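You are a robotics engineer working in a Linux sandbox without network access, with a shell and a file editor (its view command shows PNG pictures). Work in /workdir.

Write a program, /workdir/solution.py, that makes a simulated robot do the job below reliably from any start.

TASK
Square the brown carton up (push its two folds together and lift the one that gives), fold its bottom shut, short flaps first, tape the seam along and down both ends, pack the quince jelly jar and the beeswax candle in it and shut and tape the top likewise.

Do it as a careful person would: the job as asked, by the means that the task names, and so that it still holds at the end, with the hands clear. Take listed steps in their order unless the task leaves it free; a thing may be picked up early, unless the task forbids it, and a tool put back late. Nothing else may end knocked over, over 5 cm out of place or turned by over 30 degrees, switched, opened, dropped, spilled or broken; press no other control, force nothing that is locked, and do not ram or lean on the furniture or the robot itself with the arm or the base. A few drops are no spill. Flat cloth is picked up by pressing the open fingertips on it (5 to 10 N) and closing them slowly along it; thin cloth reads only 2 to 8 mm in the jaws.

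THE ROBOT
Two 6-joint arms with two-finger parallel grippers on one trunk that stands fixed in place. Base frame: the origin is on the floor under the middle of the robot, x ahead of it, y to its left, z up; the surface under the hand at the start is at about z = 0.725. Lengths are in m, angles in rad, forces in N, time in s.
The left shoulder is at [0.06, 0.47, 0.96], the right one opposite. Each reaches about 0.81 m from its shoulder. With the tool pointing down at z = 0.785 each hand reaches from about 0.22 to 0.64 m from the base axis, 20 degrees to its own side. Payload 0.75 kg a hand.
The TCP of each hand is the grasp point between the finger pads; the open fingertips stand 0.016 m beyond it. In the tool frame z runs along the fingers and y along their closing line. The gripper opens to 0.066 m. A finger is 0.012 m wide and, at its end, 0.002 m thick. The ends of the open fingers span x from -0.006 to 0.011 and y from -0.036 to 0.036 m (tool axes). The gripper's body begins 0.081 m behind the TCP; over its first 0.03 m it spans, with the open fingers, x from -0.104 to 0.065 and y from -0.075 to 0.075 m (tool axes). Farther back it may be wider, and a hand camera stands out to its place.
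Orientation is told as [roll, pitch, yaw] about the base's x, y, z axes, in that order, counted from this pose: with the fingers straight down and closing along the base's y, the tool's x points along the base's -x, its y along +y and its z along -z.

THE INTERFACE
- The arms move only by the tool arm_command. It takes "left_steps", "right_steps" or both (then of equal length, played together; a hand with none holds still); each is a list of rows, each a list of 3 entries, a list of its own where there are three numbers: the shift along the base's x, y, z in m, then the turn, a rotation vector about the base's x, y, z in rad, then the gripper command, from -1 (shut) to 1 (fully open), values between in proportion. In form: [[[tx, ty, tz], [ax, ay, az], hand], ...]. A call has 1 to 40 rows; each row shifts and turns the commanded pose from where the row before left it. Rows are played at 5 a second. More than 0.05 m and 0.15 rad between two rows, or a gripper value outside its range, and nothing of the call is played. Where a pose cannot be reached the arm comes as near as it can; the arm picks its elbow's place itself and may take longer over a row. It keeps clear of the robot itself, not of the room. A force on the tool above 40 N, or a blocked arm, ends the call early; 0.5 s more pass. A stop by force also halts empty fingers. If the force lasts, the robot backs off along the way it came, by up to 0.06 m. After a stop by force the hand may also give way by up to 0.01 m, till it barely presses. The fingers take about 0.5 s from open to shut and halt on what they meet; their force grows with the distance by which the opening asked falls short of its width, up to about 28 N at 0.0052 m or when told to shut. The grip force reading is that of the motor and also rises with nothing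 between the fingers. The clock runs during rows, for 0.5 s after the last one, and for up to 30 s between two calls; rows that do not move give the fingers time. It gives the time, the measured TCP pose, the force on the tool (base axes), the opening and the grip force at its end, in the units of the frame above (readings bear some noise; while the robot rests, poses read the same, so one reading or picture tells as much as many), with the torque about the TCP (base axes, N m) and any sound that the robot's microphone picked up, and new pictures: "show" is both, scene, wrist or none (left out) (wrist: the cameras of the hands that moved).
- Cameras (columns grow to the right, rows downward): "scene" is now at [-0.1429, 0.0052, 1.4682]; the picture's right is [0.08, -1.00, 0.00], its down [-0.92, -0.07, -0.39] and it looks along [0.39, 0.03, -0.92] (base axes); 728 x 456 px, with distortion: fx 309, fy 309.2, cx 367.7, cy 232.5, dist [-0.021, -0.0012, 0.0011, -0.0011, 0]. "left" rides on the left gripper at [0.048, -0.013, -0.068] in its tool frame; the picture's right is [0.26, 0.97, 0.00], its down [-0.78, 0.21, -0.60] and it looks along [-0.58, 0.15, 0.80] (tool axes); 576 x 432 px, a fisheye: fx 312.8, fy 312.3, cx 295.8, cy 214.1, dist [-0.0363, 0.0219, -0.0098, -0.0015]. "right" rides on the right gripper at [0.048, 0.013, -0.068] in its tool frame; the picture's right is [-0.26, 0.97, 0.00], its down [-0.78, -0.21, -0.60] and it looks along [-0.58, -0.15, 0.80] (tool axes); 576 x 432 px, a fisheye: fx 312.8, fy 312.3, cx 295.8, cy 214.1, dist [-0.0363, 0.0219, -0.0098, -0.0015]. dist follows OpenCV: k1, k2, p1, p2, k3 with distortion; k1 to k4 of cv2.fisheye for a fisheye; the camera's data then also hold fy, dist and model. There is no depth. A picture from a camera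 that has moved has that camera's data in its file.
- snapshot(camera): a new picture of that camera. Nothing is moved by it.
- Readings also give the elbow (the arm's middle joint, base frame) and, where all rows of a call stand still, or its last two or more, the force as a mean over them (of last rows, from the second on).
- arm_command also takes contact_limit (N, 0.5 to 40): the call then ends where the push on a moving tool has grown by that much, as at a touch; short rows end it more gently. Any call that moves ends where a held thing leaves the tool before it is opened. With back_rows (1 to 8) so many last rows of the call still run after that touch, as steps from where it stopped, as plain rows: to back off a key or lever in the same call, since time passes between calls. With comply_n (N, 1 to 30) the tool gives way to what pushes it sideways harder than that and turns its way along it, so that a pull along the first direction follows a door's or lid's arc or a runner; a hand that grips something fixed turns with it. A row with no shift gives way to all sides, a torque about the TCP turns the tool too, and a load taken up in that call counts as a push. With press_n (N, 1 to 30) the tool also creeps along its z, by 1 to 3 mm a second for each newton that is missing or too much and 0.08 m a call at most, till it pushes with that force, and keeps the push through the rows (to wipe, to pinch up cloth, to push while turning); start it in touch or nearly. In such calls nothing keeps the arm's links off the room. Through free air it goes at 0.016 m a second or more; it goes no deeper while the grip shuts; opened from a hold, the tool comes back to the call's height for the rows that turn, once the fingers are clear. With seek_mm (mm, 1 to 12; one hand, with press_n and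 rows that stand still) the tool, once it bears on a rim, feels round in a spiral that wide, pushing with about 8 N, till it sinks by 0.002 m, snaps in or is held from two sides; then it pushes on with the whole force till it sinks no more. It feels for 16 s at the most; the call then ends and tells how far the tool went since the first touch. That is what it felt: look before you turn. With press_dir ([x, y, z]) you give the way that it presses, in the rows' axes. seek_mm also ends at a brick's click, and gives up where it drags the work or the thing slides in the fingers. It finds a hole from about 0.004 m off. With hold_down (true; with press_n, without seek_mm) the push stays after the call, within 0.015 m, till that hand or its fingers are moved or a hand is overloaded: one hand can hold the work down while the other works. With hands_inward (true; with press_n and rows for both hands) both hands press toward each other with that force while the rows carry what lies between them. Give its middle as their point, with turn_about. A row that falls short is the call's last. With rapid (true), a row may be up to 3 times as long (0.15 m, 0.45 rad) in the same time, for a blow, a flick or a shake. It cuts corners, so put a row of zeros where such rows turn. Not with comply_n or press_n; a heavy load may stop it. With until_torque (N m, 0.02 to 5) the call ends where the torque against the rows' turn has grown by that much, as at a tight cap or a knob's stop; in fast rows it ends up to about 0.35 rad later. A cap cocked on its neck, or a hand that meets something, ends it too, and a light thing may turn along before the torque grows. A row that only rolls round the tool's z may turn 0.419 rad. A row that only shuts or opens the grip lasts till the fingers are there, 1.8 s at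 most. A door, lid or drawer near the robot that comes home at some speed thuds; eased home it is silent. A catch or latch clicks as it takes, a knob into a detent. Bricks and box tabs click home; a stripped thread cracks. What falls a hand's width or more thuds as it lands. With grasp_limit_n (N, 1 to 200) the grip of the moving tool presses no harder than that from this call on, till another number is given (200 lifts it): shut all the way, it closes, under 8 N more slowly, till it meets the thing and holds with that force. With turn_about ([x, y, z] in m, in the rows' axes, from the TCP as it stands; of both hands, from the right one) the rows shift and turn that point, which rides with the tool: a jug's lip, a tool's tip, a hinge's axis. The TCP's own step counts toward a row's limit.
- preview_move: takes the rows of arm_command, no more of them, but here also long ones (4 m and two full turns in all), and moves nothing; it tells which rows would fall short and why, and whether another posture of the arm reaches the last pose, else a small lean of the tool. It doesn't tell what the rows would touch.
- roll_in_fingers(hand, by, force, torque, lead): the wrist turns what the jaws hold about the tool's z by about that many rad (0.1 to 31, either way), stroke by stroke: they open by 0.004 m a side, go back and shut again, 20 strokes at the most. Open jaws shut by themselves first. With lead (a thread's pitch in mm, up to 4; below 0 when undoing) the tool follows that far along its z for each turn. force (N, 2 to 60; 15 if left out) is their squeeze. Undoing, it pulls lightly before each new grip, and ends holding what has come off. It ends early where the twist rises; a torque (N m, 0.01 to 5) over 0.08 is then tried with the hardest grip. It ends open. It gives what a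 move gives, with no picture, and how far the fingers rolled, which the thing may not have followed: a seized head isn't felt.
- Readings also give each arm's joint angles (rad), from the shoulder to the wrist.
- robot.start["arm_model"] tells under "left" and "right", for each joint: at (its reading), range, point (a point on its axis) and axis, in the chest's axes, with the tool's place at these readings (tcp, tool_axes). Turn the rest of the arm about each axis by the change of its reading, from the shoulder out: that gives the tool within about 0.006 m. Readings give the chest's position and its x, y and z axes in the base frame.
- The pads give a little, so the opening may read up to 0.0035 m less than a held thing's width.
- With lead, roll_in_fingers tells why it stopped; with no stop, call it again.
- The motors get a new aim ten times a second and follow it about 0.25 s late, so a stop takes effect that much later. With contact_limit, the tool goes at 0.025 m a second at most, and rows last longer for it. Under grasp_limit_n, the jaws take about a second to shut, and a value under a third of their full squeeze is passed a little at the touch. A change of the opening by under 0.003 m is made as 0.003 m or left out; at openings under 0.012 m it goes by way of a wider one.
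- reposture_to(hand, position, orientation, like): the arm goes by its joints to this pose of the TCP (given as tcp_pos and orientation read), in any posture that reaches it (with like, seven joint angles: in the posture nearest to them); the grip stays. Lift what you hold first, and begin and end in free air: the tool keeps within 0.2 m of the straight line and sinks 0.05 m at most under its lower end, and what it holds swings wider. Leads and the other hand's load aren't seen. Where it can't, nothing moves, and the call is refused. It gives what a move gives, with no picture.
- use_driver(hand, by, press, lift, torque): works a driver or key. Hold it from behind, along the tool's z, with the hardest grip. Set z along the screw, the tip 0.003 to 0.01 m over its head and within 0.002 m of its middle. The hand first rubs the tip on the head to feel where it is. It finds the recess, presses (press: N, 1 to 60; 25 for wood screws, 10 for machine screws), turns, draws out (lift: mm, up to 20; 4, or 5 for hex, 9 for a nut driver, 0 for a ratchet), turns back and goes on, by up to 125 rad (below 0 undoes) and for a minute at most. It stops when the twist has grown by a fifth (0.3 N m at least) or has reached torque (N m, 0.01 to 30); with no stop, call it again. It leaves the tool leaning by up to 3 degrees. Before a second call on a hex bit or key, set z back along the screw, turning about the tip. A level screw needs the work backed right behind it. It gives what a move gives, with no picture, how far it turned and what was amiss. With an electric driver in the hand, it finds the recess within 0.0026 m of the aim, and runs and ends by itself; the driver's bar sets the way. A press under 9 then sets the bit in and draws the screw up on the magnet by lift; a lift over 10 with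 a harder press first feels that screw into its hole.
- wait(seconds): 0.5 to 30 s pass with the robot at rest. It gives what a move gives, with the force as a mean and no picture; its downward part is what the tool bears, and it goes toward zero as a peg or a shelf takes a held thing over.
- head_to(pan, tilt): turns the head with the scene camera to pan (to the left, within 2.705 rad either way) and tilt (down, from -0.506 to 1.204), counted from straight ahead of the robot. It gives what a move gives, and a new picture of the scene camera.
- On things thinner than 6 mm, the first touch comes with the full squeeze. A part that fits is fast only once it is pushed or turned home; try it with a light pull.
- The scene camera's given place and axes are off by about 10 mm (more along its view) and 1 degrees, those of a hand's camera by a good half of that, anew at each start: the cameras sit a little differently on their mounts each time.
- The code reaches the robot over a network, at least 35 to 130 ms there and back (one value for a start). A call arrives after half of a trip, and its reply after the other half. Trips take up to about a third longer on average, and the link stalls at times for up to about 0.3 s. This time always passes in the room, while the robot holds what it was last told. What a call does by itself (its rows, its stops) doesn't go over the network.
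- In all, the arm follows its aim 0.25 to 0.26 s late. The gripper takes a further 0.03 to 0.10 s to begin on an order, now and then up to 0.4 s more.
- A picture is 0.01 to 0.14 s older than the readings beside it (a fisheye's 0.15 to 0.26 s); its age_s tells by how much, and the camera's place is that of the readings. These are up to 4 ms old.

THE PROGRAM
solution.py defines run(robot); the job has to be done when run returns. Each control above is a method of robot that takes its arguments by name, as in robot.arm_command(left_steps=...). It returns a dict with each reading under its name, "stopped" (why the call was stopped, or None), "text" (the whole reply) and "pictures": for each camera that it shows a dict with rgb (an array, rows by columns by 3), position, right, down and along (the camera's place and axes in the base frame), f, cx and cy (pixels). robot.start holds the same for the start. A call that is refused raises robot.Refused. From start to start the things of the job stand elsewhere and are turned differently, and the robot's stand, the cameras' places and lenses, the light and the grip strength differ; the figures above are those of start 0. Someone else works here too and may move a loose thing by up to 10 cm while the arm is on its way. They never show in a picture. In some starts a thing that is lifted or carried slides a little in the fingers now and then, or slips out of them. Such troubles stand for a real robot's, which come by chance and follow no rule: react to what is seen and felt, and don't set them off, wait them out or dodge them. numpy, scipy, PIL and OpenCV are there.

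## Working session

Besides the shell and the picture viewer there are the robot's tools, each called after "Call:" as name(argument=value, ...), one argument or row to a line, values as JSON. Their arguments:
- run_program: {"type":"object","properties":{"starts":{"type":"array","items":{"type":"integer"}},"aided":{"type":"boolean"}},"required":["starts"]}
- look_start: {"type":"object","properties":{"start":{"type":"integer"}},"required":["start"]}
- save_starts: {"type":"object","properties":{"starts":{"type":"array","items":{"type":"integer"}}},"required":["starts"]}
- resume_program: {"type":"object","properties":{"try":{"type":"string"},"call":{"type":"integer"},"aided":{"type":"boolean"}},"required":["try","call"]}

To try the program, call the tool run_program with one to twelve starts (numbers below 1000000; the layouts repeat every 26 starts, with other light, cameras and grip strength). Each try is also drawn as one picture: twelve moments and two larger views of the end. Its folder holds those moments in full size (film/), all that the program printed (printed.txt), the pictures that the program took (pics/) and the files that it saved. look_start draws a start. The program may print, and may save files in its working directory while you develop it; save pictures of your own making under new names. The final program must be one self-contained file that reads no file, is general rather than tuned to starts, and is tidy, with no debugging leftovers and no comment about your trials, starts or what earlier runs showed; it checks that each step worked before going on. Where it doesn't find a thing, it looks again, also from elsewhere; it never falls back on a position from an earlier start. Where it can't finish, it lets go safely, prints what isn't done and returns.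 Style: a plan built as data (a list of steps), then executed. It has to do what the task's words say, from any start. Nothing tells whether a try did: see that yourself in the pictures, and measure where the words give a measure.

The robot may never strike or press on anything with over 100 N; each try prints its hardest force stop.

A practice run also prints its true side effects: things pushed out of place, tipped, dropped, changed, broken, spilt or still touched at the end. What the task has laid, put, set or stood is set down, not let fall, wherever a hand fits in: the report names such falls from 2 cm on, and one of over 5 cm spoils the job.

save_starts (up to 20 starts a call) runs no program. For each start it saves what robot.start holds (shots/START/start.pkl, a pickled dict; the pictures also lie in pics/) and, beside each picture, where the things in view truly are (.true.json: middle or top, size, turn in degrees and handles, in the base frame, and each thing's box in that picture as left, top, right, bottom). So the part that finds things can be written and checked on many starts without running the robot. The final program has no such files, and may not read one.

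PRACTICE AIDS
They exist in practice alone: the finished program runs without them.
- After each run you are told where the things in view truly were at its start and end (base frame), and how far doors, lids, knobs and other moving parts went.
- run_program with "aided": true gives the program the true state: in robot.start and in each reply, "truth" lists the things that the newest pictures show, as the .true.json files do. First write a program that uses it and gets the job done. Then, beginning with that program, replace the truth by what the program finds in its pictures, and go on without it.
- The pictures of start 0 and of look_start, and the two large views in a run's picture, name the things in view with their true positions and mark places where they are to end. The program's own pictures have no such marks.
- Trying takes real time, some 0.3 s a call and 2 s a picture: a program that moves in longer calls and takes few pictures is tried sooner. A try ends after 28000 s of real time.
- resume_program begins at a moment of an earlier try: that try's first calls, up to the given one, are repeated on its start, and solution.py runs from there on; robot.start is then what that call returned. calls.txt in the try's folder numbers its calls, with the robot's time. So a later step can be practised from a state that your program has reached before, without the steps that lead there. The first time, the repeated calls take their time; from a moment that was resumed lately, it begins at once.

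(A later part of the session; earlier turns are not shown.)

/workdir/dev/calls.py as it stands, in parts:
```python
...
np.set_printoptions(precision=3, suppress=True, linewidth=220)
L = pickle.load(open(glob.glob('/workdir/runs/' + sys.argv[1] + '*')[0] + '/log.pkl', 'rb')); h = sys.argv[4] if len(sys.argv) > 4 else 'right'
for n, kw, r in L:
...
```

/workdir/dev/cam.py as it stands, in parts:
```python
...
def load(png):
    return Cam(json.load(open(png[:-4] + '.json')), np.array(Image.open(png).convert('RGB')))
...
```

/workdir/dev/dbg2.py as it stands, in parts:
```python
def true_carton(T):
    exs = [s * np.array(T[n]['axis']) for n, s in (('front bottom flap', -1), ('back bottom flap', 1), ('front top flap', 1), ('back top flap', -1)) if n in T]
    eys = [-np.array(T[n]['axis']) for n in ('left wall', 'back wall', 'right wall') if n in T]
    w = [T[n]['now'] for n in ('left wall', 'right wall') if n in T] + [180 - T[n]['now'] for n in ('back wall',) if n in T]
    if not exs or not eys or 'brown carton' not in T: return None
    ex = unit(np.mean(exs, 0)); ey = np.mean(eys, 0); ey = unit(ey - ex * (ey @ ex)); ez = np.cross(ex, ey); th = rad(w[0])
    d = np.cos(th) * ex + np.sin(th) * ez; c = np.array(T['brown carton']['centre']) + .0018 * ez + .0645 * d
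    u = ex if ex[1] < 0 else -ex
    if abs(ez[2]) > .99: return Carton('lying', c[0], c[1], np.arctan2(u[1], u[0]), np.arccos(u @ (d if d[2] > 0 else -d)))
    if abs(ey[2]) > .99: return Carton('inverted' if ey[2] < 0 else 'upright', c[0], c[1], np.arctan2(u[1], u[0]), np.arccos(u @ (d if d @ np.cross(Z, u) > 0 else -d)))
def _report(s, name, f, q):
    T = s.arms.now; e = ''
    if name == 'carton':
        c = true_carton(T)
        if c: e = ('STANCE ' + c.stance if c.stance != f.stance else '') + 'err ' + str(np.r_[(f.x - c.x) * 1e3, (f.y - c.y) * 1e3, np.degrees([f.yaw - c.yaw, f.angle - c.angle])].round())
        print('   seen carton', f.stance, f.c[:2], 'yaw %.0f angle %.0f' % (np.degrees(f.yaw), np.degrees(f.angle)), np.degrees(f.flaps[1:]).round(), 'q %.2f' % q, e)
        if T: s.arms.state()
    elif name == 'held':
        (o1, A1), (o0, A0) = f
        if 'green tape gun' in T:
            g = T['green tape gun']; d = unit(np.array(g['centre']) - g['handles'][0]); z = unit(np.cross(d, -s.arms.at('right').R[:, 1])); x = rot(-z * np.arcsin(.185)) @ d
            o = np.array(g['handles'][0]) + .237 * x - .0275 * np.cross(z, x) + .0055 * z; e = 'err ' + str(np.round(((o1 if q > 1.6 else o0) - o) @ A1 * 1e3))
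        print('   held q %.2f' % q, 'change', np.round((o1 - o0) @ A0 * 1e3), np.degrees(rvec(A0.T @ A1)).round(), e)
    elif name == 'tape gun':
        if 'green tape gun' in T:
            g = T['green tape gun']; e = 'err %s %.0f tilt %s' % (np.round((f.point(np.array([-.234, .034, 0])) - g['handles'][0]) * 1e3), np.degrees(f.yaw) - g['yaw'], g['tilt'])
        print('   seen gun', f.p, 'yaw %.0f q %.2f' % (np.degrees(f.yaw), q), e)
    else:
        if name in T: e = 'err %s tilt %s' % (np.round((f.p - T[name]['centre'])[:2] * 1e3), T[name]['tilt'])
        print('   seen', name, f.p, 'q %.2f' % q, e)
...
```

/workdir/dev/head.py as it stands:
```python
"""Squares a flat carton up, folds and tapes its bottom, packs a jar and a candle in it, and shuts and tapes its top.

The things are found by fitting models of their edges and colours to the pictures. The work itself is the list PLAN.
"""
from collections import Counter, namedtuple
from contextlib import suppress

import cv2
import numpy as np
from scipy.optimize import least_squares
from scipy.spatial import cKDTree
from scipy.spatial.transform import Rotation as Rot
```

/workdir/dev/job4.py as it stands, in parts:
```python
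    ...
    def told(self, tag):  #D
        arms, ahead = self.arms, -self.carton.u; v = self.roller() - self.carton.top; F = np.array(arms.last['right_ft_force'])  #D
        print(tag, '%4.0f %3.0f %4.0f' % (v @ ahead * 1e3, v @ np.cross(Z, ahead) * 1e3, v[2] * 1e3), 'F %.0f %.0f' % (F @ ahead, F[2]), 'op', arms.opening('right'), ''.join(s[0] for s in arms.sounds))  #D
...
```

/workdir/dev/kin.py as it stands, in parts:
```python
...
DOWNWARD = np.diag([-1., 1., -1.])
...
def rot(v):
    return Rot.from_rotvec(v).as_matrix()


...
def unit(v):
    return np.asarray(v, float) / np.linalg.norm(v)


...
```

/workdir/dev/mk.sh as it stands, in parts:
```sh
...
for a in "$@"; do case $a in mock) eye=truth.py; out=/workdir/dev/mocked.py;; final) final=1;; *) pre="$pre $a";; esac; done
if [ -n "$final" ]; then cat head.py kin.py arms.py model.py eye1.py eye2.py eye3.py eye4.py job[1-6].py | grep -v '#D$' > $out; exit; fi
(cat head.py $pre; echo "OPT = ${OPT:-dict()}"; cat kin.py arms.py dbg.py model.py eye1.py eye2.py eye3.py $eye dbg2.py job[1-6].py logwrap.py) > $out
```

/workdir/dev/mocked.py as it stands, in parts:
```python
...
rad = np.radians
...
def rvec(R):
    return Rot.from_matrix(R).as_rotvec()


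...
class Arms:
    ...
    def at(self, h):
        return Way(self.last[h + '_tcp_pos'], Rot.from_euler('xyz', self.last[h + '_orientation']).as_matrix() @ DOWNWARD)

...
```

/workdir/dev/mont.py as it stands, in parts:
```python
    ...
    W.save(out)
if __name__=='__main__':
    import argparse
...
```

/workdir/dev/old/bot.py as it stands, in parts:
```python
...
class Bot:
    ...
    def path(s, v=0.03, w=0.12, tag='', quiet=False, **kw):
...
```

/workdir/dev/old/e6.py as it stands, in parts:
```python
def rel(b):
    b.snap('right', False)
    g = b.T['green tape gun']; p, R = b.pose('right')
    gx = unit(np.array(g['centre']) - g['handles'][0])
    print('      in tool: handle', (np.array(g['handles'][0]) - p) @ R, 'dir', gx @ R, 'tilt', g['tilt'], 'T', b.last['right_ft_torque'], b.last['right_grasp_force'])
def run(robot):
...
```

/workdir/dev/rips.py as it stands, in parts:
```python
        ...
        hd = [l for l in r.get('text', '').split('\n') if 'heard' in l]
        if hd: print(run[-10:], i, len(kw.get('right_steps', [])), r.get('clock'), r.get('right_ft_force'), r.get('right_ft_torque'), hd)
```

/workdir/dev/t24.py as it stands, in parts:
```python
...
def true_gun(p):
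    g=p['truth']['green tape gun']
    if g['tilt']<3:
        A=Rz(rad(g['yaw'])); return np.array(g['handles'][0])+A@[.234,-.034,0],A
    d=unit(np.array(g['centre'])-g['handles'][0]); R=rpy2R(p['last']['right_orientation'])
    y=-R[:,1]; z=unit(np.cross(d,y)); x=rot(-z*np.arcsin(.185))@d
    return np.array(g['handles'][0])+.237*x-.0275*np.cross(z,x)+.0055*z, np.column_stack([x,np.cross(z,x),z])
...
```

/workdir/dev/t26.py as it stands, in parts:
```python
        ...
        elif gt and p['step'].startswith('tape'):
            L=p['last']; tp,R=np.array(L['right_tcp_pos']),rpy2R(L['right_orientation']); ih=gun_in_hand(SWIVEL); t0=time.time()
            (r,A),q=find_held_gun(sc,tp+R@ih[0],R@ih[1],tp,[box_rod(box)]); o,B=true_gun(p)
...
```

```bash
cd /workdir/dev; cat > tt.py <<'E'
"""python3 tt.py RUN t0 t1 : true roller in the true carton's frame"""
import sys, pickle, glob
exec(''.join(open(f).read() for f in ('head.py','kin.py','model.py')))
src = open('dbg2.py').read(); exec(src[:src.index('def _report')])
def rows(run):
    L = pickle.load(open(glob.glob('/workdir/runs/' + run + '*')[0] + '/log.pkl', 'rb'))
    for n, kw, r in L:
        if not r.get('truth') or 'right_tcp_pos' not in r: continue
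        T = {t['name'].replace('brown carton ', ''): t for t in r['truth']}
        c = true_carton(T); g = T.get('green tape gun')
        if not c or not g or c.stance == 'lying' or g['tilt'] < 50: continue
        R = Rot.from_euler('xyz', r['right_orientation']).as_matrix() @ DOWNWARD
        d = unit(np.array(g['centre']) - g['handles'][0]); z = unit(np.cross(d, -R[:, 1])); x = rot(-z * np.arcsin(.185)) @ d; y = np.cross(z, x)
        o = np.array(g['handles'][0]) + .237 * x - .0275 * y + .0055 * z; v = o - c.top
        yield dict(t=r['clock'], n=len(kw.get('right_steps', [])), along=-v @ c.u * 1e3, side=v @ c.d * 1e3, z=v[2] * 1e3, lean=np.degrees(np.arcsin(x @ c.u)), roll=np.degrees(np.arcsin(x @ c.d)),
                   twist=np.degrees(np.arcsin(z @ c.u)), pry=np.degrees(np.arcsin(x @ R[:, 1])), swivel=np.degrees(np.arcsin(x @ R[:, 2])), F=np.array(r['right_ft_force']) @ np.array([-c.u, c.d, Z]).T,
                   op=r['right_opening'], heard=r.get('heard') or '', c=c, FL=r['left_ft_force'][2], gf=r['right_grasp_force'], stop=(r.get('stopped') or '')[:30])
if __name__ == '__main__':
    for w in rows(sys.argv[1]):
        if float(sys.argv[2]) <= w['t'] <= float(sys.argv[3]) and (w['n'] > 1 or w['heard'] or len(sys.argv) > 4):
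            print('%5.1f al%5.0f sd%3.0f z%4.0f lean%3.0f roll%3.0f tw%3.0f pry%3.0f sw%3.0f F%3.0f%3.0f%3.0f op%5.1f L%3.0f box %3.0f %3.0f %3.0f' % (w['t'], w['along'], w['side'], w['z'], w['lean'], w['roll'], w['twist'], w['pry'], w['swivel'], *w['F'], w['op'] * 1e3, w['FL'], w['c'].x * 1e3, w['c'].y * 1e3, np.degrees(w['c'].yaw)), w['heard'], w['stop'])
E
python3 tt.py 087_start21 309 372; echo; python3 tt.py 087_start4 440 462
```

```text
310.0 al -128 sd -0 z -46 lean -9 roll -2 tw -1 pry -2 sw 42 F -1  2 -3 op 21.8 L 10 box 422 -37 -43  
314.1 al -121 sd  2 z -44 lean -3 roll -1 tw -1 pry -9 sw 42 F -5  5 -3 op 23.1 L 12 box 421 -36 -43 rip 
315.1 al -121 sd  2 z -44 lean -3 roll -0 tw -1 pry -9 sw 42 F -7  5 -4 op 23.1 L 13 box 421 -36 -43  
316.1 al -121 sd  1 z -44 lean -1 roll -0 tw -1 pry-10 sw 42 F -7  6 -2 op 23.5 L 14 box 421 -36 -43  
318.7 al -120 sd -3 z -32 lean -5 roll -1 tw -2 pry-13 sw 39 F -4 -4 -7 op 24.8 L 13 box 421 -36 -43  
319.9 al -121 sd -3 z -26 lean -6 roll -2 tw -3 pry-13 sw 39 F -3 -0 -5 op 24.8 L 14 box 421 -36 -43  
320.9 al -120 sd -2 z -23 lean -6 roll -2 tw -3 pry-13 sw 38 F -4 -2 -5 op 25.2 L 13 box 421 -36 -43  
321.9 al -120 sd -2 z -24 lean -3 roll -2 tw -2 pry-16 sw 37 F -4 -1 -5 op 26.9 L 14 box 421 -36 -43  
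323.0 al -119 sd -4 z -24 lean -3 roll -3 tw -1 pry-17 sw 36 F -7  0 -7 op 28.1 L 13 box 421 -36 -43  
324.2 al -122 sd -5 z -16 lean -2 roll -3 tw -1 pry-18 sw 36 F -7 -1 -6 op 28.1 L 14 box 421 -35 -43  
325.4 al -119 sd -5 z  -9 lean -3 roll -3 tw -1 pry-17 sw 36 F -7 -1 -7 op 28.1 L 14 box 421 -35 -43  
327.9 al -135 sd  1 z   6 lean-10 roll  1 tw -4 pry -8 sw 41 F  2 -3 -6 op 21.9 L 10 box 421 -34 -42  
328.9 al -135 sd  0 z  22 lean-11 roll  0 tw -5 pry -7 sw 41 F  2 -4 -6 op 21.9 L 10 box 421 -34 -42  
332.7 al -129 sd  7 z -50 lean-10 roll  1 tw -8 pry -7 sw 42 F -1  4 -4 op 21.9 L  9 box 421 -34 -42  
336.2 al -120 sd 11 z -53 lean -5 roll  1 tw -7 pry-13 sw 41 F -8  3 -5 op 25.2 L 11 box 421 -34 -42  
337.2 al -122 sd  8 z -54 lean -2 roll  0 tw -7 pry-15 sw 40 F -7  4 -3 op 26.2 L 12 box 421 -34 -42  
338.2 al -122 sd  7 z -55 lean -1 roll  0 tw -7 pry-16 sw 39 F -8  5 -4 op 27.4 L 12 box 421 -34 -42  
340.8 al -120 sd 16 z -51 lean -6 roll  2 tw-13 pry-17 sw 39 F -8  3 -5 op 28.1 L 13 box 421 -34 -42  
342.0 al -121 sd 19 z -43 lean -6 roll  2 tw-13 pry-17 sw 39 F -7  2 -6 op 28.1 L 13 box 421 -34 -42  
343.0 al -121 sd 19 z -42 lean -6 roll  2 tw-13 pry-17 sw 39 F -8  1 -5 op 28.1 L 14 box 421 -34 -42  
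344.0 al -120 sd 18 z -41 lean -5 roll  2 tw-13 pry-18 sw 38 F -9  1 -5 op 29.8 L 13 box 421 -34 -42  
345.2 al -123 sd 17 z -35 lean -4 roll  2 tw-14 pry-20 sw 38 F -9 -1 -7 op 30.8 L 15 box 421 -33 -42 rip 
346.5 al -122 sd 16 z -28 lean -5 roll  1 tw-13 pry-20 sw 38 F -9  1 -7 op 30.8 L 13 box 421 -33 -42  
347.7 al -123 sd 18 z -19 lean -4 roll  2 tw-14 pry-20 sw 38 F -8  1 -6 op 30.8 L 14 box 420 -33 -41 rip 
348.9 al -121 sd 15 z -13 lean -5 roll  2 tw-14 pry-20 sw 38 F -8  1 -7 op 30.8 L 14 box 421 -32 -41  
349.9 al -123 sd 17 z  -7 lean -4 roll  2 tw-14 pry-20 sw 38 F -8  1 -7 op 30.8 L 13 box 421 -32 -41  
352.3 al -109 sd 13 z  15 lean-17 roll  3 tw-14 pry -6 sw 39 F  2 -4 -5 op 20.7 L 12 box 421 -32 -41  
353.3 al -111 sd 14 z  31 lean-17 roll  4 tw-15 pry -7 sw 39 F  1 -4 -8 op 20.7 L 11 box 421 -32 -41  
356.7 al -119 sd  3 z -17 lean-14 roll -1 tw-11 pry -6 sw 38 F  0 -0 -2 op 20.7 L 12 box 421 -32 -41  
361.5 al -121 sd  9 z -34 lean -6 roll -1 tw-11 pry-15 sw 39 F -7  3 -5 op 25.7 L 12 box 421 -32 -41 rip 
362.5 al -120 sd  4 z -36 lean -4 roll -3 tw-10 pry-17 sw 38 F -8  5 -3 op 27.5 L 13 box 421 -32 -41  
363.5 al -122 sd  5 z -37 lean -3 roll -2 tw-10 pry-18 sw 38 F -9  5 -3 op 27.7 L 13 box 421 -32 -41  
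365.5 al -121 sd 22 z -37 lean -5 roll  2 tw-14 pry-19 sw 37 F-10  4 -4 op 30.1 L 12 box 421 -32 -41  
366.7 al -120 sd 23 z -28 lean -6 roll  2 tw-14 pry-19 sw 38 F -7 -0 -7 op 30.3 L 12 box 421 -32 -41  
367.9 al -122 sd 23 z -20 lean -5 roll  2 tw-14 pry-20 sw 37 F -7  1 -6 op 30.3 L 13 box 421 -32 -41 rip 
369.1 al -122 sd 23 z -13 lean -5 roll  2 tw-14 pry-20 sw 37 F -7  0 -6 op 30.3 L 13 box 421 -32 -41  
370.1 al -123 sd 23 z  -6 lean -5 roll  2 tw-14 pry-20 sw 37 F -7  1 -6 op 30.3 L 13 box 421 -32 -41  

441.2 al  131 sd-11 z  15 lean 51 roll  3 tw  0 pry  2 sw 45 F -5 -3 -5 op 21.6 L 10 box 387 -54 -37  
442.5 al  125 sd-11 z   1 lean 55 roll  3 tw  1 pry  2 sw 45 F  1  1 -3 op 21.6 L 10 box 387 -54 -37  
445.7 al  114 sd-14 z -17 lean 49 roll -6 tw -8 pry  8 sw 40 F  8  4 -3 op 23.1 L  9 box 386 -61 -34  
446.7 al  117 sd-11 z -19 lean 47 roll-10 tw-12 pry  9 sw 38 F  8  5 -3 op 23.1 L 10 box 387 -66 -31  
447.6 al  125 sd-12 z -19 lean 42 roll-17 tw-20 pry 10 sw 34 F  7  4 -4 op 23.7 L  9 box 389 -74 -27  
450.4 al  118 sd  1 z  -9 lean 48 roll-13 tw-10 pry 13 sw 31 F  7  5 -5 op 24.9 L  8 box 389 -74 -27  
451.9 al  118 sd -1 z -15 lean 49 roll-13 tw-10 pry 13 sw 30 F  4  0 -2 op 24.9 L  8 box 389 -74 -27  
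453.1 al  118 sd -0 z -23 lean 49 roll-13 tw-10 pry 13 sw 30 F  4 -2 -3 op 24.9 L  8 box 389 -75 -27  
454.1 al  118 sd  2 z -24 lean 49 roll-13 tw-10 pry 13 sw 31 F  5 -1 -3 op 25.2 L  8 box 390 -75 -27  
455.1 al  119 sd -0 z -32 lean 46 roll-15 tw-12 pry 16 sw 29 F  3 -2 -3 op 26.7 L  8 box 390 -76 -26  
456.1 al  123 sd  1 z -32 lean 42 roll-20 tw-19 pry 18 sw 27 F  5 -2 -4 op 27.6 L  8 box 396 -79 -22 snap 
457.2 al  122 sd  3 z -33 lean 43 roll-20 tw-19 pry 18 sw 27 F  6 -1 -0 op 27.6 L  7 box 398 -79 -22  
458.4 al  122 sd  2 z -42 lean 43 roll-20 tw-19 pry 18 sw 27 F  7 -0 -1 op 27.6 L  8 box 398 -79 -22  
459.6 al  122 sd  2 z -49 lean 43 roll-20 tw-19 pry 18 sw 27 F  6 -0 -1 op 27.6 L  8 box 399 -79 -22  
460.6 al  124 sd  1 z -54 lean 42 roll-21 tw-19 pry 18 sw 27 F  6 -0  0 op 27.6 L  8 box 399 -79 -22  
```

```bash
cd /workdir/dev; python3 - <<'E'
s=open('tt.py').read()
s=s.replace("op=r['right_opening'],","op=r['right_opening'], M=np.array(r['right_ft_torque']) @ np.array([x, y, z]).T, arm=(np.array(r['right_tcp_pos']) - o) @ np.array([x, y, z]).T * 1e3,")
s=s.replace("op%5.1f L%3.0f","M%5.1f%5.1f%5.1f op%5.1f L%3.0f").replace("*w['F'], w['op']","*w['F'], *w['M'], w['op']")
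open('tt.py','w').write(s)
E
python3 tt.py 087_start21 309 350 | cut -c1-112,128-; echo; python3 tt.py 087_start2 268 288| cut -c1-112,128-; echo; python3 tt.py 087_start4 336 356| cut -c1-112,128-; python3 - <<'E'
import sys; sys.argv=['x']
from tt import *
for run in ('087_start21','087_start2','087_start4','087_start9'):
    R=[w for w in rows(run) if abs(w['along']+128)<8 and w['z']<-30 and abs(w['pry'])<5]
    print(run, [(w['t'], w['arm'].round().tolist(), round(w['swivel']), w['gf']) for w in R[::4]])
E
```

```text
310.0 al -128 sd -0 z -46 lean -9 roll -2 tw -1 pry -2 sw 42 F -1  2 -3 M -0.0 -0.0 -0.0 op 21.8 L 10 box 422 -3
314.1 al -121 sd  2 z -44 lean -3 roll -1 tw -1 pry -9 sw 42 F -5  5 -3 M -0.0  0.0  0.7 op 23.1 L 12 box 421 -3
315.1 al -121 sd  2 z -44 lean -3 roll -0 tw -1 pry -9 sw 42 F -7  5 -4 M -0.0  0.1  0.8 op 23.1 L 13 box 421 -3
316.1 al -121 sd  1 z -44 lean -1 roll -0 tw -1 pry-10 sw 42 F -7  6 -2 M -0.0  0.1  0.9 op 23.5 L 14 box 421 -3
318.7 al -120 sd -3 z -32 lean -5 roll -1 tw -2 pry-13 sw 39 F -4 -4 -7 M -0.0  0.1  1.0 op 24.8 L 13 box 421 -3
319.9 al -121 sd -3 z -26 lean -6 roll -2 tw -3 pry-13 sw 39 F -3 -0 -5 M -0.0  0.1  0.8 op 24.8 L 14 box 421 -3
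320.9 al -120 sd -2 z -23 lean -6 roll -2 tw -3 pry-13 sw 38 F -4 -2 -5 M -0.0  0.1  1.1 op 25.2 L 13 box 421 -3
321.9 al -120 sd -2 z -24 lean -3 roll -2 tw -2 pry-16 sw 37 F -4 -1 -5 M -0.1  0.1  1.2 op 26.9 L 14 box 421 -3
323.0 al -119 sd -4 z -24 lean -3 roll -3 tw -1 pry-17 sw 36 F -7  0 -7 M -0.1  0.2  1.5 op 28.1 L 13 box 421 -3
324.2 al -122 sd -5 z -16 lean -2 roll -3 tw -1 pry-18 sw 36 F -7 -1 -6 M -0.2  0.1  1.4 op 28.1 L 14 box 421 -3
325.4 al -119 sd -5 z  -9 lean -3 roll -3 tw -1 pry-17 sw 36 F -7 -1 -7 M -0.2  0.2  1.4 op 28.1 L 14 box 421 -3
327.9 al -135 sd  1 z   6 lean-10 roll  1 tw -4 pry -8 sw 41 F  2 -3 -6 M  0.0  0.1 -0.0 op 21.9 L 10 box 421 -3
328.9 al -135 sd  0 z  22 lean-11 roll  0 tw -5 pry -7 sw 41 F  2 -4 -6 M -0.0  0.1 -0.0 op 21.9 L 10 box 421 -3
332.7 al -129 sd  7 z -50 lean-10 roll  1 tw -8 pry -7 sw 42 F -1  4 -4 M -0.1  0.0 -0.1 op 21.9 L  9 box 421 -3
336.2 al -120 sd 11 z -53 lean -5 roll  1 tw -7 pry-13 sw 41 F -8  3 -5 M -0.1  0.3  1.1 op 25.2 L 11 box 421 -3
337.2 al -122 sd  8 z -54 lean -2 roll  0 tw -7 pry-15 sw 40 F -7  4 -3 M -0.1  0.2  1.2 op 26.2 L 12 box 421 -3
338.2 al -122 sd  7 z -55 lean -1 roll  0 tw -7 pry-16 sw 39 F -8  5 -4 M -0.2  0.2  1.1 op 27.4 L 12 box 421 -3
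340.8 al -120 sd 16 z -51 lean -6 roll  2 tw-13 pry-17 sw 39 F -8  3 -5 M -0.2  0.1  1.6 op 28.1 L 13 box 421 -3
342.0 al -121 sd 19 z -43 lean -6 roll  2 tw-13 pry-17 sw 39 F -7  2 -6 M -0.2  0.4  1.3 op 28.1 L 13 box 421 -3
343.0 al -121 sd 19 z -42 lean -6 roll  2 tw-13 pry-17 sw 39 F -8  1 -5 M -0.2  0.3  1.6 op 28.1 L 14 box 421 -3
344.0 al -120 sd 18 z -41 lean -5 roll  2 tw-13 pry-18 sw 38 F -9  1 -5 M -0.2  0.3  1.8 op 29.8 L 13 box 421 -3
345.2 al -123 sd 17 z -35 lean -4 roll  2 tw-14 pry-20 sw 38 F -9 -1 -7 M -0.2  0.5  1.7 op 30.8 L 15 box 421 -3
346.5 al -122 sd 16 z -28 lean -5 roll  1 tw-13 pry-20 sw 38 F -9  1 -7 M -0.1  0.5  1.7 op 30.8 L 13 box 421 -3
347.7 al -123 sd 18 z -19 lean -4 roll  2 tw-14 pry-20 sw 38 F -8  1 -6 M -0.2  0.5  1.6 op 30.8 L 14 box 420 -3
348.9 al -121 sd 15 z -13 lean -5 roll  2 tw-14 pry-20 sw 38 F -8  1 -7 M -0.1  0.5  1.6 op 30.8 L 14 box 421 -3
349.9 al -123 sd 17 z  -7 lean -4 roll  2 tw-14 pry-20 sw 38 F -8  1 -7 M -0.2  0.5  1.6 op 30.8 L 13 box 421 -3

268.2 al -130 sd  8 z -43 lean -9 roll  0 tw -5 pry  3 sw 50 F -2  5 -4 M -0.0 -0.0 -0.0 op 21.6 L 12 box 397 -4
272.1 al -121 sd 14 z -48 lean -3 roll  1 tw -5 pry -4 sw 50 F -7  5 -3 M -0.1  0.1  0.6 op 22.1 L 12 box 397 -4
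273.1 al -121 sd 13 z -48 lean -2 roll  1 tw -4 pry -4 sw 50 F -8  5 -3 M -0.1  0.0  0.8 op 22.1 L 13 box 397 -4
274.1 al -120 sd 13 z -48 lean -2 roll  1 tw -4 pry -4 sw 50 F -8  4 -3 M -0.1  0.1  1.0 op 22.1 L 13 box 397 -4
276.4 al -120 sd 11 z -38 lean -7 roll  1 tw -3 pry -5 sw 50 F -4 -4 -6 M -0.0 -0.0  1.3 op 22.4 L 14 box 397 -4
277.7 al -122 sd 12 z -30 lean -6 roll  1 tw -2 pry -5 sw 50 F -4 -3 -5 M -0.1  0.2  1.1 op 22.4 L 13 box 397 -4
278.9 al -123 sd 12 z -23 lean -6 roll  1 tw -3 pry -5 sw 50 F -4 -4 -6 M -0.0  0.2  1.0 op 22.4 L 14 box 397 -4
280.1 al -119 sd 12 z -14 lean -7 roll  1 tw -2 pry -4 sw 50 F -3 -4 -6 M -0.0  0.1  1.1 op 22.4 L 14 box 397 -4
281.2 al -122 sd 12 z  -7 lean -6 roll  1 tw -2 pry -5 sw 50 F -3 -4 -6 M -0.1  0.1  1.1 op 22.4 L 15 box 397 -4
283.0 al -136 sd 11 z  -0 lean -8 roll  1 tw -4 pry -4 sw 50 F  4 -5 -5 M  0.0  0.1  0.0 op 22.1 L 11 box 397 -4
284.0 al -136 sd 11 z  21 lean -8 roll  1 tw -4 pry -4 sw 50 F  2 -4 -6 M  0.0  0.1  0.0 op 22.1 L 11 box 397 -4
286.2 al  -90 sd 10 z  27 lean 12 roll  2 tw -3 pry -3 sw 50 F -1  5 -3 M  0.0 -0.0 -0.2 op 22.1 L 10 box 397 -4

336.4 al -131 sd  8 z -45 lean-10 roll -1 tw -5 pry  1 sw 46 F -3  4 -2 M -0.0  0.0 -0.0 op 21.9 L 13 box 386 -5
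340.4 al -122 sd 16 z -47 lean -4 roll  1 tw -5 pry -6 sw 47 F -6  4 -4 M -0.1 -0.0  0.7 op 22.8 L 15 box 386 -5
341.4 al -121 sd 14 z -46 lean -3 roll  1 tw -5 pry -6 sw 47 F -7  4 -4 M -0.1  0.1  0.8 op 23.1 L 15 box 386 -5
342.3 al -120 sd 13 z -47 lean -2 roll  0 tw -5 pry -6 sw 46 F -8  4 -4 M -0.1  0.1  1.0 op 23.1 L 15 box 386 -5
344.7 al -121 sd 11 z -35 lean -5 roll -0 tw -3 pry -9 sw 46 F -3 -3 -6 M -0.0  0.1  1.2 op 24.3 L 15 box 386 -5
345.9 al -121 sd 11 z -27 lean -5 roll -0 tw -3 pry -9 sw 46 F -4 -1 -6 M -0.1  0.2  1.0 op 24.6 L 15 box 386 -5
347.1 al -121 sd  9 z -18 lean -5 roll -1 tw -3 pry -9 sw 45 F -4 -1 -5 M -0.1  0.2  0.9 op 24.6 L 15 box 386 -5
348.3 al -122 sd 12 z  -9 lean -5 roll  0 tw -4 pry -9 sw 46 F -3 -1 -6 M -0.1  0.2  0.8 op 24.6 L 14 box 386 -5
350.1 al -127 sd 12 z   4 lean-10 roll  1 tw -4 pry -4 sw 47 F  2 -3 -5 M  0.0  0.1  0.0 op 22.5 L 14 box 386 -5
351.1 al -130 sd 15 z  19 lean-10 roll  1 tw -5 pry -5 sw 47 F  3 -3 -6 M  0.0  0.2 -0.0 op 22.5 L 14 box 386 -5
353.3 al  -93 sd 16 z  30 lean 10 roll  3 tw -3 pry -4 sw 48 F -1  5 -2 M  0.0 -0.0 -0.2 op 22.2 L 14 box 386 -5
087_start21 [(310.0, [-219.0, 34.0, -15.0], 42, 20.3), (398.4, [-236.0, 33.0, -26.0], 38, 16.5), (850.0, [-221.0, 33.0, -14.0], 41, 20.8)]
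087_start2 [(268.2, [-194.0, 26.0, -22.0], 50, 30.9), (272.1, [-195.0, 27.0, -22.0], 50, 32.0), (531.9, [-192.0, 25.0, -21.0], 46, 30.9), (536.0, [-192.0, 26.0, -21.0], 51, 31.7), (553.1, [-195.0, 27.0, -22.0], 51, 32.0), (1087.8, [-196.0, 23.0, -21.0], 50, 32.5)]
087_start4 [(336.4, [-210.0, 27.0, -19.0], 46, 20.2)]
087_start9 [(263.5, [-209.0, 29.0, -17.0], 38, 30.1)]
```

```bash
cd /workdir/dev; cat > t35.py <<'E'
import sys, os; sys.argv=['x']
from tt import *
runs=sorted(os.path.basename(os.path.dirname(p)) for p in glob.glob('/workdir/runs/*/log.pkl'))
out=[]
for run in runs:
    try: R=list(rows(run))
    except Exception as e: continue
    cur=[]
    def flush():
        if len(cur)>2 and abs(cur[-1]['z']-cur[0]['z'])>18:
            m=lambda k: np.mean([w[k] for w in cur[len(cur)//2:]])
            print('%-12s %6.1f %s z %3.0f..%3.0f sd %3.0f lean %3.0f roll %3.0f tw %3.0f pry %3.0f M %.1f..%.1f op %.0f'%(run,cur[0]['t'],'far ' if cur[0]['along']<0 else 'near',cur[0]['z'],cur[-1]['z'],m('side'),m('lean'),m('roll'),m('twist'),m('pry'),min(w['M'][2] for w in cur),max(w['M'][2] for w in cur),m('op')*1e3),
                  ' '.join('%s%.0f'%(''.join(s[0] for s in w['heard'].split()),-w['z']) for w in cur if w['heard']))
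    for w in R:
        far = -127<w['along']<-112 and w['z']<3 and w['M'][2]>.3
        near = 108<w['along']<126 and w['z']<5 and w['M'][2]<-.55 and w['lean']>35
        if far or near: cur.append(w)
        else: flush(); cur=[]
E
python3 t35.py
```

```text
048_start1    317.1 near z -15..-61 sd -21 lean  44 roll  -3 tw  -2 pry   2 M -1.0..-0.6 op 22 s61
055_start1    262.4 far  z -66..-14 sd  -5 lean  -1 roll   0 tw   1 pry  -2 M 0.3..1.4 op 22 r14 r14
057_start1    274.0 far  z -85..-14 sd   4 lean  -8 roll   0 tw   1 pry  -3 M 0.8..0.9 op 22 r44 r35 r14
058_start1    262.1 far  z -72..-17 sd   5 lean  -7 roll   1 tw   1 pry  -4 M 0.9..1.0 op 22 r52 r37 r17
063_start0    239.6 far  z -71..-17 sd   7 lean  -0 roll  -1 tw   1 pry  -9 M 0.8..1.1 op 24 r51 r33 r17
063_start0    333.4 near z -13..-42 sd -18 lean  43 roll  -1 tw  -3 pry   8 M -1.3..-0.7 op 23 r13 r20 s37
064_start0    237.5 far  z -60..-19 sd   8 lean  -3 roll  -1 tw   0 pry  -7 M 0.7..0.8 op 23 r53 r40 r19
064_start0    318.6 near z -15..-56 sd -15 lean  47 roll  -0 tw  -2 pry   8 M -1.0..-0.8 op 23 r27
064_start0    329.9 near z -11..-48 sd -13 lean  53 roll   0 tw  -2 pry   9 M -1.1..-1.0 op 24 r11 r37
070_start0    675.4 far  z -62..-17 sd   4 lean  -3 roll   2 tw   0 pry  -7 M 0.6..0.9 op 23 r63 sr41 rr17
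071_start0    675.6 far  z -63..-18 sd   2 lean  -3 roll   1 tw   1 pry  -8 M 0.7..1.0 op 23 r64 sr48 r36 r18
073_start0    694.9 far  z -43..-16 sd  -5 lean  -7 roll   0 tw   1 pry  -8 M 0.9..1.2 op 23 r43 r16
073_start0    757.1 far  z -47..-18 sd  -3 lean  -3 roll   1 tw   0 pry  -7 M 0.6..1.0 op 23 r47 r18
078_start15   304.1 far  z -46..  3 sd  -1 lean  -8 roll   0 tw  -1 pry  -7 M 0.6..1.2 op 23 
078_start15   319.2 far  z -49.. -6 sd  -6 lean  -5 roll  -1 tw   0 pry -11 M 1.2..1.4 op 25 
078_start15   333.3 far  z -37.. -6 sd  -0 lean  -5 roll  -0 tw  -1 pry -10 M 1.2..1.6 op 25 
078_start15   348.1 far  z -47.. -4 sd -19 lean  -5 roll  -1 tw   0 pry -11 M 1.2..1.5 op 25 
078_start15   363.8 far  z -41.. -4 sd   3 lean  -5 roll  -0 tw   1 pry -12 M 1.2..1.5 op 26 
078_start15   377.6 far  z -41.. -6 sd -27 lean  -5 roll  -0 tw   0 pry -12 M 1.2..1.6 op 26 
078_start7    334.3 far  z -46.. -5 sd   2 lean  -7 roll  -0 tw   2 pry  -7 M 0.6..1.2 op 22 r46 r25 r7
078_start7    424.0 near z -23..-47 sd -13 lean  53 roll  -3 tw  -4 pry   7 M -1.4..-1.0 op 23 r23 r42
078_start7    768.2 far  z -54..  1 sd   2 lean  -6 roll  -1 tw   1 pry  -7 M 0.9..1.3 op 23 r54 srr39 r11 r-1
078_start7    873.5 near z -26..-47 sd -10 lean  51 roll  -4 tw  -3 pry   7 M -1.4..-0.9 op 23 r26 r38
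081_start7    276.8 far  z -49.. -6 sd   5 lean  -8 roll   0 tw  -4 pry  -7 M 0.7..1.3 op 22 r49 r38 r15
081_start7    371.1 near z -20..-42 sd -23 lean  52 roll   0 tw  -1 pry   7 M -1.3..-1.1 op 23 r20 r36
081_start7    772.1 far  z -52.. -7 sd  -3 lean  -8 roll   1 tw  -3 pry  -8 M 0.7..1.4 op 23 r52 srsr53 r38 r15
081_start7    874.9 near z -22..-45 sd -24 lean  52 roll  -7 tw  -2 pry   8 M -1.3..-1.0 op 24 r22 r37
082_start1    276.0 far  z -49.. -8 sd   7 lean  -7 roll  -0 tw  -3 pry  -5 M 0.8..1.3 op 23 r49 r36 r17
082_start1    399.3 near z -25..-44 sd -16 lean  51 roll   0 tw  -2 pry   8 M -1.4..-1.0 op 23 sr25 r40
082_start15   276.4 far  z -45.. -8 sd   5 lean  -6 roll   0 tw  -3 pry  -7 M 0.5..1.3 op 23 r44 r34 r17
082_start15   372.4 near z -18..-42 sd -26 lean  53 roll  -2 tw  -3 pry   9 M -1.3..-1.2 op 23 r18 r42
082_start15   755.3 far  z -51.. -2 sd  -2 lean  -7 roll   1 tw  -4 pry  -7 M 0.6..1.3 op 23 r51 r37 r20
082_start15   857.7 near z -18..-45 sd -25 lean  52 roll  -8 tw  -3 pry  11 M -1.1..-0.9 op 24 r19 r39
082_start5    333.1 far  z -48..-10 sd   9 lean  -6 roll  -2 tw  -1 pry  -9 M 0.8..0.9 op 25 r48 r36 r19
082_start5    432.8 near z -22..-46 sd -17 lean  52 roll  -5 tw  -3 pry  12 M -1.1..-0.9 op 25 r26 r38
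086_start1    649.7 far  z -50..-10 sd   7 lean  -7 roll  -0 tw  -3 pry  -5 M 0.8..1.2 op 23 r50 r38 r17
086_start1    758.3 near z -23..-48 sd -19 lean  53 roll  -0 tw  -1 pry   8 M -1.3..-0.9 op 23 r23 r11 r20 r43
086_start1   1198.5 far  z -52.. -8 sd  -5 lean  -7 roll   1 tw  -2 pry  -6 M 0.8..1.3 op 23 r52 sr53 sr45 r40 r15
086_start1   1304.5 near z -24..-49 sd -18 lean  52 roll  -5 tw  -1 pry  10 M -1.5..-1.0 op 24 r24 r13 r20 r36 sr49
087_start2    272.1 far  z -48.. -7 sd  12 lean  -6 roll   1 tw  -2 pry  -5 M 0.6..1.3 op 22 r48 r38 r14
087_start2    535.0 far  z -48.. -9 sd  13 lean   2 roll  -2 tw -12 pry  -6 M 0.7..1.5 op 23 r41 r14
087_start2    555.7 far  z -56.. -9 sd  25 lean  -6 roll   1 tw  -2 pry  -8 M 1.1..1.5 op 24 r53 r37 r11
087_start2    659.9 near z -16..-44 sd  -3 lean  53 roll  -1 tw  -5 pry  10 M -1.2..-0.9 op 22 r16 r2 r19 r35
087_start2   1086.8 far  z -51..-11 sd  -3 lean  -7 roll   1 tw  -2 pry  -5 M 0.6..1.3 op 22 r51 r35 r18
087_start2   1190.3 near z -20..-44 sd -25 lean  51 roll -12 tw  -9 pry  11 M -1.3..-1.0 op 23 r20
087_start21   314.1 far  z -44.. -9 sd  -4 lean  -3 roll  -3 tw  -2 pry -16 M 0.7..1.5 op 27 r44
087_start21   336.2 far  z -53.. -7 sd  17 lean  -5 roll   2 tw -14 pry -20 M 1.1..1.8 op 31 r35 r19
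087_start21   361.5 far  z -34.. -6 sd  23 lean  -5 roll   2 tw -14 pry -20 M 1.2..1.7 op 30 r34 r20
087_start21   401.9 far  z -44.. -7 sd  12 lean  -6 roll  -1 tw  -5 pry -16 M 0.9..1.2 op 26 r44 r35 r20
087_start21   610.3 far  z -50.. -9 sd  -6 lean  -4 roll  -3 tw  -4 pry -17 M 0.8..1.5 op 28 r50
087_start21   634.5 far  z -50.. -4 sd   9 lean  -5 roll   2 tw -13 pry -18 M 1.1..1.6 op 29 r41 r18
087_start21   853.2 far  z -42.. -6 sd  -0 lean  -5 roll  -1 tw  -3 pry -14 M 0.7..1.0 op 26 r42 r24 r15
087_start4    340.4 far  z -47.. -9 sd  11 lean  -5 roll  -0 tw  -3 pry  -9 M 0.7..1.2 op 25 r47 r35 r18
087_start4    445.7 near z -17..-54 sd   2 lean  44 roll -18 tw -17 pry  17 M -1.2..-0.8 op 27 s32
087_start9    265.9 far  z -51.. -5 sd   5 lean  -7 roll  -1 tw   1 pry  -9 M 0.8..1.2 op 23 r51 r36 r12
087_start9    375.9 near z -20..-39 sd  -5 lean  54 roll  -2 tw  -4 pry   6 M -1.3..-1.0 op 23 r20 r-0 r21 r39
087_start9    776.8 far  z -52.. -2 sd  -6 lean  -7 roll   1 tw  -0 pry  -9 M 0.9..1.3 op 23 r52 r39 r13
087_start9    887.2 near z -20..-44 sd -11 lean  52 roll  -9 tw  -5 pry   7 M -1.2..-0.9 op 23 r22 r9 r21 r38
```

```bash
cd /workdir/dev; python3 - <<'E'
s=open('tt.py').read()
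s=s.replace("""        o = np.array(g['handles'][0]) + .237 * x - .0275 * y + .0055 * z; v = o - c.top
""","""        if not (t0 <= r['clock'] <= t1): continue
        o, A = true_gun(g, R); x, y, z = A.T; v = o - c.top
""").replace("def rows(run):","def rows(run, t0=0, t1=1e9):").replace("rows(sys.argv[1])","rows(sys.argv[1], float(sys.argv[2]), float(sys.argv[3]))")
s=s.replace("pry=np.degrees","jaw=np.degrees(np.arcsin(z @ R[:, 1])), pry=np.degrees").replace("tw%3.0f pry","tw%3.0f jaw%3.0f pry").replace("w['twist'], w['pry']","w['twist'], w['jaw'], w['pry']")
open('tt.py','w').write(s)
s=open('dbg2.py').read()
s=s.replace("def _report(s","""def true_gun(g, R):
    hc = np.array(g['centre']) - g['handles'][0]; d = unit(hc); z = unit(np.cross(d, -R[:, 1])); x = rot(-z * np.arcsin(.185)) @ d; A0 = np.array([x, np.cross(z, x), z]).T
    def f(v):
        A = A0 @ rot(v); yaw = rad(g['yaw'])
        return np.r_[(A @ [.094, .0176, 0] - hc) / .0004, (A[2, 2] - np.cos(rad(g['tilt']))) / .005, (A[1, 0] * np.cos(yaw) - A[0, 0] * np.sin(yaw)) / (.005 * np.hypot(*A[:2, 0]) + 2e-4),
                     (np.abs(A[2]) @ [.307, .125, .058] - np.diff(g['foot_top_z'])[0]) / .001, v / .5]
    A = A0 @ rot(least_squares(f, np.zeros(3), diff_step=None, xtol=1e-4).x)
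    return np.array(g['handles'][0]) + A @ [.234, -.034, 0], A
def _report(s""")
s=s.replace("""g = T['green tape gun']; d = unit(np.array(g['centre']) - g['handles'][0]); z = unit(np.cross(d, -s.arms.at('right').R[:, 1])); x = rot(-z * np.arcsin(.185)) @ d
            o = np.array(g['handles'][0]) + .237 * x - .0275 * np.cross(z, x) + .0055 * z; e = 'err ' + str(np.round(((o1 if q > 1.6 else o0) - o) @ A1 * 1e3))""",
"""o, A = true_gun(T['green tape gun'], s.arms.at('right').R); e = 'err ' + str(np.round(((o1 if q > 1.6 else o0) - o) @ A1 * 1e3)) + str(np.degrees(rvec(A.T @ A1)).round())""")
open('dbg2.py','w').write(s)
s=open('t35.py').read()
s=s.replace("tw %3.0f pry","tw %3.0f jaw %3.0f al %4.0f pry").replace("m('twist'),m('pry')","m('twist'),m('jaw'),m('along'),m('pry')").replace("-127<w['along']<-112","-127<w['along']<-108").replace("for run in runs:","for run in runs:\n    if run<'078': continue").replace("108<w['along']<126","108<w['along']<132")
open('t35.py','w').write(s)
E
time python3 t35.py
```

```text
078_start15   304.1 far  z -43.. -3 sd  -4 lean  -8 roll  -1 tw   5 jaw  -5 al -115 pry  -7 M 0.6..1.2 op 23 
078_start15   319.2 far  z -45.. -3 sd -15 lean  -5 roll  -3 tw  10 jaw -10 al -117 pry -11 M 1.2..1.4 op 25 
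078_start15   333.3 far  z -33.. -2 sd -10 lean  -4 roll  -2 tw  11 jaw -11 al -116 pry -10 M 1.2..1.6 op 25 
078_start15   348.1 far  z -43.. -1 sd -26 lean  -5 roll  -2 tw  10 jaw  -9 al -118 pry -11 M 1.2..1.5 op 25 
078_start15   363.8 far  z -37.. -0 sd  -8 lean  -4 roll  -3 tw  13 jaw -12 al -117 pry -12 M 1.2..1.5 op 26 
078_start15   377.6 far  z -37.. -2 sd -38 lean  -4 roll  -2 tw  12 jaw -11 al -118 pry -13 M 1.2..1.6 op 26 
078_start7    334.3 far  z -43.. -1 sd  -1 lean  -7 roll  -2 tw   8 jaw  -6 al -116 pry  -7 M 0.6..1.2 op 22 r43 r21 r3
078_start7    424.0 near z -25..-50 sd  -0 lean  53 roll  -2 tw  -6 jaw   5 al  119 pry   7 M -1.4..-1.0 op 23 r25 r45
078_start7    768.2 far  z -51.. -5 sd  -0 lean  -6 roll  -2 tw   7 jaw  -5 al -116 pry  -8 M 0.9..1.3 op 23 r51 srr36 r7
078_start7    873.5 near z -28..-50 sd   2 lean  51 roll  -3 tw  -5 jaw   5 al  118 pry   6 M -1.4..-0.9 op 23 r28 r41
081_start7    276.8 far  z -45.. -2 sd   2 lean  -8 roll  -1 tw   3 jaw  -6 al -115 pry  -7 M 0.7..1.3 op 22 r45 r34 r11
081_start7    371.1 near z -23..-45 sd -12 lean  52 roll   1 tw  -3 jaw   5 al  118 pry   7 M -1.3..-1.1 op 23 r23 r39
081_start7    772.1 far  z -49.. -3 sd  -4 lean  -8 roll  -0 tw   3 jaw  -5 al -115 pry  -8 M 0.7..1.4 op 23 r49 srsr50 r34 r11
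081_start7    874.9 near z -25..-49 sd  -9 lean  52 roll  -6 tw  -6 jaw   8 al  118 pry   8 M -1.3..-1.0 op 24 r25 r40
082_start1    276.0 far  z -45.. -4 sd   7 lean  -7 roll  -1 tw   1 jaw  -4 al -114 pry  -5 M 0.8..1.3 op 23 r45 r32 r13
082_start1    399.3 near z -27..-48 sd  -4 lean  51 roll   1 tw  -3 jaw   4 al  117 pry   8 M -1.4..-1.0 op 23 sr27 r44
082_start15   276.4 far  z -41.. -4 sd   4 lean  -6 roll  -0 tw   1 jaw  -4 al -115 pry  -7 M 0.5..1.3 op 23 r41 r30 r13
082_start15   372.4 near z -21..-46 sd -11 lean  53 roll  -1 tw  -6 jaw   7 al  118 pry   9 M -1.3..-1.1 op 23 r21 r46
082_start15   755.3 far  z -47..  2 sd  -4 lean  -7 roll  -0 tw   2 jaw  -6 al -114 pry  -8 M 0.6..1.3 op 23 r47 r33 r16
082_start15   857.7 near z -21..-48 sd  -6 lean  52 roll  -6 tw  -8 jaw  10 al  119 pry  11 M -1.1..-0.9 op 24 r21 r43
082_start5    333.1 far  z -44.. -6 sd   6 lean  -5 roll  -3 tw   6 jaw  -6 al -116 pry  -9 M 0.8..0.9 op 25 r44 r33 r15
082_start5    432.8 near z -25..-50 sd  -0 lean  52 roll  -3 tw  -8 jaw   9 al  118 pry  12 M -1.1..-0.9 op 25 r28 r42
086_start1    649.7 far  z -46.. -6 sd   8 lean  -7 roll  -1 tw   1 jaw  -3 al -115 pry  -5 M 0.8..1.2 op 23 r46 r34 r13
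086_start1    758.3 near z -26..-52 sd  -8 lean  53 roll   1 tw  -3 jaw   4 al  118 pry   8 M -1.3..-0.9 op 23 r26 r13 r24 r46
086_start1   1198.5 far  z -48.. -4 sd  -6 lean  -7 roll  -0 tw   3 jaw  -5 al -115 pry  -6 M 0.8..1.3 op 23 r48 sr49 sr41 r37 r11
086_start1   1304.5 near z -27..-52 sd  -4 lean  52 roll  -4 tw  -3 jaw   7 al  117 pry  10 M -1.5..-1.0 op 24 r27 r16 r24 r39 sr52
087_start2    272.1 far  z -45.. -3 sd  11 lean  -6 roll   0 tw   2 jaw  -4 al -116 pry  -5 M 0.6..1.3 op 22 r45 r35 r10
087_start2    535.0 far  z -44.. -6 sd  13 lean   2 roll  -3 tw  -7 jaw  -5 al -116 pry  -6 M 0.7..1.5 op 23 r38 r11
087_start2    555.7 far  z -52.. -6 sd  20 lean  -5 roll  -1 tw   6 jaw  -8 al -116 pry  -8 M 1.0..1.5 op 24 r49 r33 r8
087_start2    659.9 near z -19..-48 sd   3 lean  53 roll  -1 tw  -5 jaw  -0 al  117 pry  10 M -1.2..-0.9 op 22 r19 r5 r23 r39
087_start2   1086.8 far  z -48.. -7 sd  -4 lean  -7 roll   0 tw   3 jaw  -4 al -115 pry  -5 M 0.6..1.3 op 22 r48 r32 r14
087_start2   1190.3 near z -23..-48 sd -10 lean  52 roll -11 tw -13 jaw   8 al  120 pry  11 M -1.2..-1.0 op 23 r23
087_start21   314.1 far  z -41.. -5 sd -16 lean  -3 roll  -5 tw  12 jaw -12 al -116 pry -17 M 0.7..1.5 op 27 r41
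087_start21   336.2 far  z -49.. -3 sd   1 lean  -5 roll  -1 tw   3 jaw -14 al -115 pry -20 M 1.1..1.8 op 31 r31 r15
087_start21   361.5 far  z -30.. -3 sd   8 lean  -6 roll  -1 tw   2 jaw -14 al -115 pry -20 M 1.3..1.6 op 30 r30 r17
087_start21   401.9 far  z -40.. -3 sd   1 lean  -6 roll  -3 tw   7 jaw -11 al -115 pry -16 M 1.0..1.2 op 26 r40 r31 r16
087_start21   610.3 far  z -46.. -5 sd -20 lean  -3 roll  -6 tw  11 jaw -13 al -116 pry -17 M 0.8..1.5 op 28 r46
087_start21   634.5 far  z -47.. -1 sd  -7 lean  -6 roll  -1 tw   3 jaw -15 al -115 pry -18 M 1.1..1.7 op 29 r37 r14
087_start21   853.2 far  z -39.. -2 sd -10 lean  -4 roll  -3 tw   9 jaw -11 al -116 pry -15 M 0.7..1.0 op 26 r39 r20 r11
087_start4    340.4 far  z -43.. -5 sd   4 lean  -5 roll  -2 tw   6 jaw  -9 al -116 pry  -9 M 0.7..1.2 op 25 r43 r31 r15
087_start4    445.7 near z -21..-60 sd  24 lean  45 roll -16 tw -23 jaw  13 al  120 pry  17 M -1.2..-0.7 op 27 s38
087_start9    265.9 far  z -48.. -1 sd   7 lean  -7 roll  -1 tw   4 jaw  -3 al -116 pry  -9 M 0.8..1.1 op 23 r48 r32 r8
087_start9    375.9 near z -23..-42 sd   5 lean  54 roll  -1 tw  -5 jaw   3 al  117 pry   6 M -1.3..-1.0 op 23 r23 r3 r25 r42
087_start9    776.8 far  z -48..  2 sd  -5 lean  -7 roll   0 tw   3 jaw  -3 al -114 pry  -9 M 0.9..1.3 op 23 r48 r35 r9
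087_start9    887.2 near z -23..-48 sd   4 lean  52 roll  -8 tw  -7 jaw   6 al  119 pry   7 M -1.2..-0.9 op 23 r25 r12 r25 r42
real	0m4.724s
user	0m4.856s
sys	0m0.044s
```

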